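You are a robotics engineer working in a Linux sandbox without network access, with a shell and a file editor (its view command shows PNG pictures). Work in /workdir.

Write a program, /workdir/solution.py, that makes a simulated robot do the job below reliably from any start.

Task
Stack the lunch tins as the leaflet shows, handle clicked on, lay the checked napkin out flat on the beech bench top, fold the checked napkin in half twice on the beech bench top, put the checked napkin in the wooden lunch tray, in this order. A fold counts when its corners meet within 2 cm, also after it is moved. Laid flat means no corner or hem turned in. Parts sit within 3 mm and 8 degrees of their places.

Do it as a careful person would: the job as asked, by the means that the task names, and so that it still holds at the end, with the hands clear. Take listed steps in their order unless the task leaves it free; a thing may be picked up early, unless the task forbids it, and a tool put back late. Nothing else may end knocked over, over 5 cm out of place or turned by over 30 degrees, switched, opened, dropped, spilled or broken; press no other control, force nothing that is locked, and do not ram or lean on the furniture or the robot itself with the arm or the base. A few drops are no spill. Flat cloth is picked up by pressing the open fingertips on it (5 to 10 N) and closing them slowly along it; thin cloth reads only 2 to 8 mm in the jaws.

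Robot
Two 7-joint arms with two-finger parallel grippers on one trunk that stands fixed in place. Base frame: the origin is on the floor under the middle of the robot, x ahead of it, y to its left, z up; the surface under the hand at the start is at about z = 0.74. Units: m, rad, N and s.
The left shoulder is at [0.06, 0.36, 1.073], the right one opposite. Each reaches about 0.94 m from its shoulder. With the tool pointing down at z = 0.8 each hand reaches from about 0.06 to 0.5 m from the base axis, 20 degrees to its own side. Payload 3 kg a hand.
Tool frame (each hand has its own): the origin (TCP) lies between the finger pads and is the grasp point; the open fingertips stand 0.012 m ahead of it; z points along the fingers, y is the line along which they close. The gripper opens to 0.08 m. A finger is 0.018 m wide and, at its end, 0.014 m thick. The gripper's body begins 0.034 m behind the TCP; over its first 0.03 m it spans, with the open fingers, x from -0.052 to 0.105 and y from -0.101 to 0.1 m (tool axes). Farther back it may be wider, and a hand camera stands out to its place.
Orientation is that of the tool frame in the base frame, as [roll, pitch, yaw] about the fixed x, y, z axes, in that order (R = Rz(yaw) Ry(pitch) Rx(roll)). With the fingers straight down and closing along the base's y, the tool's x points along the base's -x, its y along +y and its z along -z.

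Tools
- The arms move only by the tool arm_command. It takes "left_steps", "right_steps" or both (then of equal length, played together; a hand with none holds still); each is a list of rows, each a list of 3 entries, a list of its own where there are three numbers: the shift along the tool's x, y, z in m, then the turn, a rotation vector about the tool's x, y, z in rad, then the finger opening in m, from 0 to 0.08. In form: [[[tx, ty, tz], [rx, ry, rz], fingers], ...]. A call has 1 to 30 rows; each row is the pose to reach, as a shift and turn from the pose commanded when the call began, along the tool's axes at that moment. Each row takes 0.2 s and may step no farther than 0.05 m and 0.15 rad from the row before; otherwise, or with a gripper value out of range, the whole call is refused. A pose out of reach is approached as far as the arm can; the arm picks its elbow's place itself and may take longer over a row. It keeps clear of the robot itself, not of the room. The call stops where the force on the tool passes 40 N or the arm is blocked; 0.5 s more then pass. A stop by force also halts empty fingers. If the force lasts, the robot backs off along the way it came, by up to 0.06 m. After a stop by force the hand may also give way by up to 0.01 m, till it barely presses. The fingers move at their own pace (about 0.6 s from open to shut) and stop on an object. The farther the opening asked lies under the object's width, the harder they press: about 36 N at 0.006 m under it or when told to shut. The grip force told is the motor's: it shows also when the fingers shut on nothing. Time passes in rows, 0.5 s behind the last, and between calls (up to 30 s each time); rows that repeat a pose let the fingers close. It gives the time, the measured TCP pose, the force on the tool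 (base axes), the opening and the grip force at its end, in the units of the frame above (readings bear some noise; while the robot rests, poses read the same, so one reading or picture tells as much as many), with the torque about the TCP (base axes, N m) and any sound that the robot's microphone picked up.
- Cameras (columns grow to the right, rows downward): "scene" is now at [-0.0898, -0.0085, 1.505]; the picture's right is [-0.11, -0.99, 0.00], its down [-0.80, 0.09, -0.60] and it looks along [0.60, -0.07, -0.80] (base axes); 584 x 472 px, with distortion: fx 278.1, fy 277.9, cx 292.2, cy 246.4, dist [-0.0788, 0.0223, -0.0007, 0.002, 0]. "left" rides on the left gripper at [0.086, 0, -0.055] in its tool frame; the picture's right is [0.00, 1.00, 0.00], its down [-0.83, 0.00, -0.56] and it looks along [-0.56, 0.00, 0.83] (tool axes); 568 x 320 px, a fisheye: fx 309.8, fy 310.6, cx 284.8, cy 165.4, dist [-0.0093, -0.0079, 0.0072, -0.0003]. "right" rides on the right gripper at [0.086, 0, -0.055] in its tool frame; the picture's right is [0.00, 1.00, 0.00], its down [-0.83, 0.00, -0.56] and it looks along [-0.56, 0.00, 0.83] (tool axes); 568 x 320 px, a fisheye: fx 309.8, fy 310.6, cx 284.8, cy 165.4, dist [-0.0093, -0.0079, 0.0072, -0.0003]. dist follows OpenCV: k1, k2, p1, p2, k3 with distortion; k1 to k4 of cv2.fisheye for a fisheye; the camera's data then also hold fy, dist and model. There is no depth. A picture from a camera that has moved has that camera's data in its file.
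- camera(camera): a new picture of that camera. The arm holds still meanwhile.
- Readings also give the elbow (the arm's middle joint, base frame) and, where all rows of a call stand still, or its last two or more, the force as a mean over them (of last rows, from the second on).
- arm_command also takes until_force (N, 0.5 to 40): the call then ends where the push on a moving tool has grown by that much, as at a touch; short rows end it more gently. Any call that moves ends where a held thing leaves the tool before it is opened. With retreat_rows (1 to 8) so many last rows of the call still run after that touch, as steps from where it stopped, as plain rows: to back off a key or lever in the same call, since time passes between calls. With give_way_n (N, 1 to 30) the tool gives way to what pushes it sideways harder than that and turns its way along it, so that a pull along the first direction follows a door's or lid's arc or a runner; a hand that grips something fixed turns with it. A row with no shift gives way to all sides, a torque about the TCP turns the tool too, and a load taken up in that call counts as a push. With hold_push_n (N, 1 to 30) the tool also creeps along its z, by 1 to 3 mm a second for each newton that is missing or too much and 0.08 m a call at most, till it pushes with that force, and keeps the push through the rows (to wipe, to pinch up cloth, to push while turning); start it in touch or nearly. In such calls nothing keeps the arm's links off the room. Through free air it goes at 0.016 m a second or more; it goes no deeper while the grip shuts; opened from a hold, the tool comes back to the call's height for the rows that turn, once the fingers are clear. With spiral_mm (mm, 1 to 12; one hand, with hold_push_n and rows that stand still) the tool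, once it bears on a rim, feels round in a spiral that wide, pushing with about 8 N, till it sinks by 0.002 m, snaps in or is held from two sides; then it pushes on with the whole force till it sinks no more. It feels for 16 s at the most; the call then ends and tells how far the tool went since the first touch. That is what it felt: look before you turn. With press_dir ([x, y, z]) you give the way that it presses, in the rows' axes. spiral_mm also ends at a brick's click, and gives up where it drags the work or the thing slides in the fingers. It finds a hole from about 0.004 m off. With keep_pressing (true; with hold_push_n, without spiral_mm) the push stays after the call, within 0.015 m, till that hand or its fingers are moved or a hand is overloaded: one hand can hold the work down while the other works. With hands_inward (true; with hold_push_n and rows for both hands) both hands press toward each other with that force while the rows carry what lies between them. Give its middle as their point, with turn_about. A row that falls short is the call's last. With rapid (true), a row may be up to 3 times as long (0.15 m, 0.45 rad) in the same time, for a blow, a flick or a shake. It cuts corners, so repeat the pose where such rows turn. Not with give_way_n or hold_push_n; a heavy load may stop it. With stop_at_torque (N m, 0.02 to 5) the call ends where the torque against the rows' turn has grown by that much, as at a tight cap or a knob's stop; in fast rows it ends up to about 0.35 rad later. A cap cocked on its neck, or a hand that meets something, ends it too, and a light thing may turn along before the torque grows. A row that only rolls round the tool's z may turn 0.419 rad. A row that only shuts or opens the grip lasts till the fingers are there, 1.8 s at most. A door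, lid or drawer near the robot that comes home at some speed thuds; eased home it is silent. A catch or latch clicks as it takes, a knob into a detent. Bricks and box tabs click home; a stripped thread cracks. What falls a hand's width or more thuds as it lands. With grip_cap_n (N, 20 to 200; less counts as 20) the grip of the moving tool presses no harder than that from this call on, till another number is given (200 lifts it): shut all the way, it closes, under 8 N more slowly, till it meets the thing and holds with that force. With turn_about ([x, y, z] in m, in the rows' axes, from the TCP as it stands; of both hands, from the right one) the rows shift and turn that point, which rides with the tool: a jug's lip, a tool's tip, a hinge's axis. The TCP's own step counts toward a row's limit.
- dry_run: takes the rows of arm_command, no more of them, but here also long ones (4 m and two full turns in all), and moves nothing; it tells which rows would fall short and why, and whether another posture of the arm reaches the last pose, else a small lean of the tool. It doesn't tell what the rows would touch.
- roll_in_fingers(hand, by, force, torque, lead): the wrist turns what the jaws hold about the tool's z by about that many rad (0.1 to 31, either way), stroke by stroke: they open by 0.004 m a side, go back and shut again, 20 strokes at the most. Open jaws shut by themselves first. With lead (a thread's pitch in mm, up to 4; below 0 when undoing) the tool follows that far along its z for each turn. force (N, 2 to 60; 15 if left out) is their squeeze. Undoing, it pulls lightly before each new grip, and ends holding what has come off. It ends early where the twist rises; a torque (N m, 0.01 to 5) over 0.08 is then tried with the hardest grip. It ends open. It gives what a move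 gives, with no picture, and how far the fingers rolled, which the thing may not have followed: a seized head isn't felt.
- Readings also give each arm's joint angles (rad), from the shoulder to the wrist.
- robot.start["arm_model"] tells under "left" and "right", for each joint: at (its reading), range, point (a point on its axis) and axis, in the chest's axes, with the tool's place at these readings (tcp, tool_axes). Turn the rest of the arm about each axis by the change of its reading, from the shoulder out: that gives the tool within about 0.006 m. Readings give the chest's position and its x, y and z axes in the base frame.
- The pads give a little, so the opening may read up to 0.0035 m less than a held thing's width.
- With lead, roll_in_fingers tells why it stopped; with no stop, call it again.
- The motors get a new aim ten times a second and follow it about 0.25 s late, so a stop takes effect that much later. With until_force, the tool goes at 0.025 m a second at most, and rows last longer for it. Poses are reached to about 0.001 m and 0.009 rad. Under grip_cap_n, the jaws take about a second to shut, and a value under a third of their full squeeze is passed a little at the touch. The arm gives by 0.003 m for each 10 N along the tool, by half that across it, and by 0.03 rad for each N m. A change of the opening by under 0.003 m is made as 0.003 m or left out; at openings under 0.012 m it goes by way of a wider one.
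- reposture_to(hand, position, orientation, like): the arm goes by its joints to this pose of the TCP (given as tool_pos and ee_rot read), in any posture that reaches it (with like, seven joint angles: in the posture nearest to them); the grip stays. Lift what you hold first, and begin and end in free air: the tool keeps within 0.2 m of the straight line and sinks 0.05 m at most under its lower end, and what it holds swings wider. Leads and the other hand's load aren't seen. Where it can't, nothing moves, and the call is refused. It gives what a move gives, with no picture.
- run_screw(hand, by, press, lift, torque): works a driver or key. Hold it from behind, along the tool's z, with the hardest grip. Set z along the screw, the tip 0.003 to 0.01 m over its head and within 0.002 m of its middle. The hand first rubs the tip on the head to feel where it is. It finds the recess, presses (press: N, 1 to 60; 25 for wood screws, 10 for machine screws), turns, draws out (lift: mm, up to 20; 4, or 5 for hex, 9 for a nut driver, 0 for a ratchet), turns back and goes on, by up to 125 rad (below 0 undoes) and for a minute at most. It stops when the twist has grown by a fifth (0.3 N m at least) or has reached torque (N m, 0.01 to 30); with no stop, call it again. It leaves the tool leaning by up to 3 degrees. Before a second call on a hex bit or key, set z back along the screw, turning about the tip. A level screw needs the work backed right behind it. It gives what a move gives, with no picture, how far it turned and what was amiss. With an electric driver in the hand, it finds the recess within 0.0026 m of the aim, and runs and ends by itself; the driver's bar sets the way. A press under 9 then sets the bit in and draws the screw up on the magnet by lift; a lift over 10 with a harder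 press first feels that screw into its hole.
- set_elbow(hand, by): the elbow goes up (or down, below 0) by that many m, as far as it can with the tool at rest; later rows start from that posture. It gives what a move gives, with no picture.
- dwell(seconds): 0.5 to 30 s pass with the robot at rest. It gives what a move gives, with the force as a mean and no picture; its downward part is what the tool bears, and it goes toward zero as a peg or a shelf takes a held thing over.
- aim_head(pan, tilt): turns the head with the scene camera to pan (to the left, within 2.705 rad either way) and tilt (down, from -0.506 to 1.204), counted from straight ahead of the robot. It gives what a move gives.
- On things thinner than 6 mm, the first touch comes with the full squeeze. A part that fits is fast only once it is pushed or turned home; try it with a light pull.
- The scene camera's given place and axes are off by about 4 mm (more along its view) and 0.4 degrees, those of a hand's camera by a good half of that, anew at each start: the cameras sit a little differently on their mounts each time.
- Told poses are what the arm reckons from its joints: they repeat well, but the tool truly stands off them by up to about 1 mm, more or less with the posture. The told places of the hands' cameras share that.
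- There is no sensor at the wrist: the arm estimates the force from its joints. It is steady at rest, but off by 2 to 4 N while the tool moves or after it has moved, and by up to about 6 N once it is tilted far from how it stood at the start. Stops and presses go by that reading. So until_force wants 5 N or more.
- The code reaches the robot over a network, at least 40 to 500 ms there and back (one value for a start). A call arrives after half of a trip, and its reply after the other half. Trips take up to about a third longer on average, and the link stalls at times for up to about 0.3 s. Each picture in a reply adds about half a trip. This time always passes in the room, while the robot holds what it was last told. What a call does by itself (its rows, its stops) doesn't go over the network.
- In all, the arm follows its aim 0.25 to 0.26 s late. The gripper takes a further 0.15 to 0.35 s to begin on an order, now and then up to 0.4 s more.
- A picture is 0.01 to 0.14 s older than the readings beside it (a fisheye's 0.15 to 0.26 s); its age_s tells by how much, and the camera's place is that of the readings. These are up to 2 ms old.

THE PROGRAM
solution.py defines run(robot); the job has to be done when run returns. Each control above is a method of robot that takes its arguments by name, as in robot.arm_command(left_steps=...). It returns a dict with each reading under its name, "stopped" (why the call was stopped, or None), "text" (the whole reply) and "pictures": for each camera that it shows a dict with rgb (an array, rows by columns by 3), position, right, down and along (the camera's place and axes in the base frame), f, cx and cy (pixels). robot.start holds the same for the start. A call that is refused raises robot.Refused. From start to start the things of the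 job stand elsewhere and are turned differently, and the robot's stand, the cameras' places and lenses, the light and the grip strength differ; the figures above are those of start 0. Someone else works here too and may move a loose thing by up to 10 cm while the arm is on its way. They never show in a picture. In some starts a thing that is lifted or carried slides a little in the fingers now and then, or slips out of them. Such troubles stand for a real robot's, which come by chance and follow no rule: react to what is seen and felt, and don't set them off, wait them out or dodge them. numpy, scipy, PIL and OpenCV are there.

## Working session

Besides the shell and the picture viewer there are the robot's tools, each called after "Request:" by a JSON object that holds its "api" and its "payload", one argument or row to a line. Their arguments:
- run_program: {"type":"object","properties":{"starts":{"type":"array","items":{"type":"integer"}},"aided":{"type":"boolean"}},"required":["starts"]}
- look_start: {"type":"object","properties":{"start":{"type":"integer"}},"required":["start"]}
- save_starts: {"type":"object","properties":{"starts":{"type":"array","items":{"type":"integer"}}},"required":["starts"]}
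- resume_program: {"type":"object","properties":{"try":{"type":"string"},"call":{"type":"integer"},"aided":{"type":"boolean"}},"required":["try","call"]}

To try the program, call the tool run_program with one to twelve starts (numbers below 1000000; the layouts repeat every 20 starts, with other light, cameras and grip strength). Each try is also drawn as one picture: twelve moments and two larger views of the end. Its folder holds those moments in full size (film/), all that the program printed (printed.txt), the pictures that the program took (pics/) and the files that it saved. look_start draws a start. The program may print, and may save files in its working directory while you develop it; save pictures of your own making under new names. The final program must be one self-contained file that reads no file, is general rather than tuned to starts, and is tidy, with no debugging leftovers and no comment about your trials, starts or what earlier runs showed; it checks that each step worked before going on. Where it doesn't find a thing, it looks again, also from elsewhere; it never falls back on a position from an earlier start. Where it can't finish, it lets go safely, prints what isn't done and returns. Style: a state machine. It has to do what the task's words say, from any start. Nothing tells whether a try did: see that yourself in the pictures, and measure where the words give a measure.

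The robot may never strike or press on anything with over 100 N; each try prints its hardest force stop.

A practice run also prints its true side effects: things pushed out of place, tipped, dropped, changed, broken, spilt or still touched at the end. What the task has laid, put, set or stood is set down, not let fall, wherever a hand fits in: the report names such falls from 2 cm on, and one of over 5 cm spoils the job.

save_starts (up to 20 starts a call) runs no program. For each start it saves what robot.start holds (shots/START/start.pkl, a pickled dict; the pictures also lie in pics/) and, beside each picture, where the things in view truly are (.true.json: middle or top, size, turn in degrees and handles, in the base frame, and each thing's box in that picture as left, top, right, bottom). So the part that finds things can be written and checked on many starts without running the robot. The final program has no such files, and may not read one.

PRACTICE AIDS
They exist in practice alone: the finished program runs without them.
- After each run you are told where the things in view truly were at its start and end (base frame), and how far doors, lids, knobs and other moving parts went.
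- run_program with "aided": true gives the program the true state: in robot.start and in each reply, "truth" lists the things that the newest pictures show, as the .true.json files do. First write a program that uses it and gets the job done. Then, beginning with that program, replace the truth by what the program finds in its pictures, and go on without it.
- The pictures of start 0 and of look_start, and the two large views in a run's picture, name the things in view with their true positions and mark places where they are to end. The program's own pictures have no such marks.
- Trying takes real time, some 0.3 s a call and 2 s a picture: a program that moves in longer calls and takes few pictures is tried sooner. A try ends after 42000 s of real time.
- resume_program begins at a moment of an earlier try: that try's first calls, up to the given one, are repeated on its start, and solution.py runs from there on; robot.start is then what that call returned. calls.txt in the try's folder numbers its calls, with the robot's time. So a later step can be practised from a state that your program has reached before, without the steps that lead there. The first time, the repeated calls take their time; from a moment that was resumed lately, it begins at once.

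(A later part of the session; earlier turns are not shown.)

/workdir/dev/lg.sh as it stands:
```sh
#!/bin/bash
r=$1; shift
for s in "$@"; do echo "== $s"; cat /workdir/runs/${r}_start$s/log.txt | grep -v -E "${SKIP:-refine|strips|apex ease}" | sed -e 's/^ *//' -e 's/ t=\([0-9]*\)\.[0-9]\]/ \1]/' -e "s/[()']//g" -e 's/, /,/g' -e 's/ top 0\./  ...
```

```bash
cd /workdir; SKIP="changed by|survey|tray \[|berth|plan|close_look|far_end|take_apex|press|locate|## [lsp]|middle_grips|flatten 0.[12]|flat. 0.[12]" W=140 dev/lg.sh 028 8 10 11 12 16 18 | sed 's/open //' 
```

```text
== 8
variant 0.007 0.045 0.2
## flatten 42.2
[18 46] flatten 0.20 ^825 [[624,-149,0],[577,-256,0],[651,-135,45],[516,6,27]]
span 0.405
[50 125] flatten 0.93 ^758 [[748,-333,0],[416,-320,0],[405,6,7],[753,19,7]]
flat? 0.9485 0.0537 0.0092 4
[61 150] stopped in row 2 left hand: the held thing left the tool; the commanded pose is now the 
[66 159] flatten 0.94 ^758 [[722,-344,4],[413,-332,0],[418,13,10],[763,-4,13]]
flat? 0.9424 0.0491 0.0116 3
[84 200] flatten 0.96 ^754 [[757,-319,5],[418,-343,0],[396,-5,0],[726,28,13]]
flat? 0.9778 0.7931 0.0143 4
[101 242] flatten 0.93 ^759 [[776,-314,3],[459,-309,0],[424,4,0],[776,29,1]]
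[103 245] flatten 0.93 ^759 [[776,-314,3],[459,-309,0],[424,4,0],[776,29,1]]
[105 247] flatten 0.93 ^759 [[776,-314,3],[459,-309,0],[424,4,0],[776,29,1]]
flat? 0.3597 0.0 0.352 1
span 0.4142
== 10
variant 0.018 0.045 0.08
## flatten 35.4
[18 39] flatten 0.20 ^825 [[474,-49,0],[427,-156,0],[501,-35,45],[366,106,27]]
span 0.4211
[50 105] flatten 0.97 ^753 [[754,-297,2],[416,-298,0],[401,38,7],[748,57,4]]
flat? 0.9847 0.8592 0.0081 4
## fold_once 105.5
border left -1.7048 1.2396
border right -3.8682 -2.6835
[60 120] hoist 0.10 ^939 [[780,-72,22],[771,-80,34],[471,87,22],[476,105,23]]
[65 131] folded 0.50 ^758 [[759,-111,12],[747,-126,7],[447,37,0],[444,44,4]]
folded [-0.0008,0.0016,0.0011,-0.003] 1.0084
## fold_twice 131.3
[77 149] taken 0.48 ^809 [[748,-100,10],[737,-115,6],[430,23,0],[474,4,68]]
[79 153] hoist 0.11 top 1.111 [[347,102,18],[402,-92,7],[339,-16,190],[363,95,370]]
[81 157] onto_lower_half 0.41 ^895 [[383,118,0],[429,-82,8],[553,29,1],[585,140,154]]
[82 157] onto_lower_half 0.41 ^894 [[383,118,0],[429,-82,8],[553,29,1],[585,140,153]]
TROUBLE the napkins lower half is not to be seen []
## flatten 166.8
[88 171] flatten 0.28 ^797 [[664,3,0],[448,-93,0],[545,-210,11],[523,-56,2]]
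[96 186] stopped in row 2 right hand: the held thing left the tool; the commanded pose is now the
span 0.4014
[130 255] flatten 0.42 ^772 [[399,31,12],[461,-253,8],[408,45,0],[688,50,0]]
flat? 0.4196 0.0 0.352 0
span 0.3708
span 0.2954
== 11
variant 0.007 0.033 0.2
## flatten 36.0
[18 40] flatten 0.20 ^825 [[524,-99,0],[477,-206,0],[551,-85,45],[416,56,27]]
span 0.3988
[43 95] stopped in row 10 right hand: the force on the tool passed its limit at 137 N the readi
TROUBLE stopped in row 10 right hand: the force on the tool passed its limit at 137 N the readings are fr []
## flatten 103.8
[49 108] flatten 0.34 ^797 [[545,-175,0],[550,-386,0],[509,-148,0],[607,52,1]]
flat? 0.3538 0.0 0.352 0
span 0.4196
[74 165] stopped in row 11 right hand: the force on the tool passed its limit at 95 N the readin
TROUBLE stopped in row 11 right hand: the force on the tool passed its limit at 95 N the readings are fro []
## flatten 174.4
[80 178] flatten 0.43 ^787 [[536,-175,0],[531,-394,2],[513,-144,0],[574,58,0]]
flat? 0.4467 0.0 0.352 0
span 0.4208
[97 220] stopped in row 10 right hand: the force on the tool passed its limit at 75 N the readin
TROUBLE stopped in row 10 right hand: the force on the tool passed its limit at 75 N the readings are fro []
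## flatten 229.5
[103 232] flatten 0.33 ^792 [[539,-154,0],[571,-381,1],[521,-149,1],[585,53,0]]
flat? 0.3372 0.0 0.352 0
span 0.3854
[131 299] stopped in row 2 left hand: the held thing left the tool; the commanded pose is now the 
[147 329] flatten 0.96 ^752 [[416,10,10],[751,-37,0],[687,-386,0],[352,-321,0]]
flat? 0.9808 0.6652 0.0078 4
## fold_once 329.6
== 12
variant 0.018 0.033 0.08
## flatten 39.1
[18 43] flatten 0.17 ^821 [[624,-98,-1],[570,-190,0],[640,-76,41],[576,37,32]]
span 0.3709
span 0.34
span 0.3571
[72 175] flatten 0.97 ^749 [[742,-343,0],[393,-342,0],[387,2,0],[732,7,6]]
flat? 0.9657 0.8028 0.0106 4
## fold_once 175.0
border left -0.5143 2.4709
border right -4.7672 0.6148
[82 191] hoist 0.10 ^940 [[787,-122,18],[777,-128,24],[497,78,27],[503,83,28]]
[87 202] folded 0.50 ^758 [[768,-154,0],[759,-165,0],[460,22,3],[463,24,5]]
folded [-0.0065,-0.0006,-0.0046,-0.003] 0.9814
## fold_twice 202.7
[99 223] taken 0.46 ^804 [[756,-139,0],[751,-154,2],[444,5,6],[462,-12,37]]
[101 227] hoist 0.10 top 1.100 [[472,-42,20],[487,-115,0],[447,-154,265],[453,-27,339]]
[103 231] onto_lower_half 0.30 ^885 [[498,-31,0],[534,-159,28],[682,64,58],[661,63,123]]
TROUBLE the napkins lower half is not to be seen []
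## flatten 241.2
[109 245] flatten 0.27 ^800 [[625,-10,0],[568,-158,2],[577,-139,6],[529,-94,0]]
span 0.2612
TROUBLE the napkins far end is not to be seen []
## flatten 322.3
[145 327] flatten 0.19 ^811 [[578,-90,0],[566,-130,1],[643,-232,0],[544,-177,0]]
== 16
variant 0.007 0.045 0.08
## flatten 36.0
[18 40] flatten 0.18 ^829 [[625,-139,0],[559,-226,0],[643,-166,4],[608,7,0]]
span 0.3991
[51 111] flatten 0.90 ^767 [[397,-61,0],[431,-409,0],[709,-325,6],[728,-27,0]]
flat? 0.9299 0.0773 0.024 2
[58 121] stopped in row 5 right hand: the force on the tool passed its limit at 49 N the reading
[69 148] flatten 0.95 ^762 [[423,-60,0],[417,-388,0],[761,-348,0],[704,4,0]]
flat? 0.9712 0.1062 0.0145 4
[86 184] flatten 0.98 ^752 [[417,-41,0],[431,-387,4],[776,-371,3],[758,-28,0]]
[88 186] flatten 0.98 ^752 [[417,-41,0],[431,-387,4],[776,-371,3],[758,-28,0]]
[90 187] flatten 0.98 ^752 [[417,-41,0],[431,-387,4],[776,-371,3],[758,-28,0]]
flat? 0.8261 0.0 0.352 1
span 0.3994
[123 260] flatten 0.49 ^760 [[717,-22,7],[401,-78,3],[415,-356,0],[401,-72,1]]
flat? 0.4873 0.0 0.352 1
span 0.3757
== 18
variant 0.018 0.045 0.2
## flatten 36.6
[18 40] flatten 0.20 ^825 [[524,-199,0],[477,-306,0],[551,-185,45],[416,-44,27]]
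span 0.4087
[50 111] flatten 0.98 ^752 [[768,-429,0],[427,-472,0],[386,-131,0],[701,-125,0]]
flat? 0.9851 0.8025 0.0257 2
[67 149] flatten 0.97 ^754 [[760,-430,0],[421,-479,1],[372,-143,0],[697,-112,0]]
flat? 0.9863 0.8094 0.0211 2
[84 186] flatten 0.98 ^754 [[758,-416,0],[424,-465,0],[365,-134,0],[697,-98,0]]
flat? 0.9902 0.7233 0.0183 2
[101 224] flatten 0.98 ^754 [[761,-415,0],[428,-463,0],[372,-128,0],[702,-96,0]]
flat? 0.9993 0.9336 0.0172 2
[118 265] flatten 0.99 ^754 [[755,-422,0],[414,-466,4],[371,-129,0],[712,-77,0]]
flat? 0.9973 0.9471 0.0115 4
## fold_once 265.4
border left -3.033 -2.6774
border right -3.8339 -0.4994
[128 284] hoist 0.10 ^940 [[790,-152,26],[787,-153,26],[482,6,23],[489,5,28]]
[133 296] folded 0.50 ^757 [[753,-213,10],[752,-214,8],[459,-29,0],[461,-21,0]]
folded [-0.0019,0.0003,-0.0,0.0003] 1.0047
## fold_twice 296.1
[145 317] taken 0.46 ^810 [[746,-204,10],[746,-206,8],[445,-42,23],[476,-67,27]]
[147 322] hoist 0.13 top 1.107 [[436,-107,20],[437,-246,1],[410,-101,299],[410,-106,327]]
[149 326] onto_lower_half 0.36 ^894 [[461,-98,0],[484,-294,2],[605,-72,78],[632,-59,111]]
[150 326] onto_lower_half 0.36 ^894 [[461,-98,0],[484,-294,2],[620,-61,82],[632,-59,111]]
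TROUBLE the napkins lower half is not to be seen []
```

```bash
cd /workdir; ls; ls dev; wc -l dev/p*.py
```

```text
__pycache__
dev
pics
runs
shots
solution.py
start0
a.png
b.png
build.sh
dbg.py
ed.py
exp1.py
last.sh
layouts.py
lg.sh
lib0.py
m.py
mont.png
mont.py
old_p6_v1.py
old_p7_v2.py
p1_core.py
p2_arms.py
p3_room.py
p4_partsee.py
p5_tins.py
p6_clothsee.py
p7_napkin.py
p8_tray.py
p9_job.py
t_bias.py
t_d.py
t_dims.py
t_find.py
t_fit.py
t_h2.py
t_h3.py
t_h4.py
t_h5.py
t_handle.py
t_heap.py
t_held.py
t_hem.py
t_inhand.py
t_leaf.py
t_lid2.py
t_mock.py
t_plan.py
t_plan2.py
t_raw.py
t_room.py
t_seg.py
t_show.py
t_show2.py
t_smoke.py
t_sv.py
t_tray.py
t_z.py
tl.py
vis.py
x_all.py
x_cloth2.py
x_cloth3.py
x_f1.py
x_f2.py
x_f3.py
x_f4.py
x_f5.py
x_f6.py
x_k1.py
x_lib.py
x_nap.py
x_r1.py
x_survey.py
x_t1.py
x_t2.py
  250 dev/p1_core.py
   99 dev/p2_arms.py
  117 dev/p3_room.py
  212 dev/p4_partsee.py
  312 dev/p5_tins.py
  171 dev/p6_clothsee.py
  548 dev/p7_napkin.py
   73 dev/p8_tray.py
  116 dev/p9_job.py
 1898 total
```

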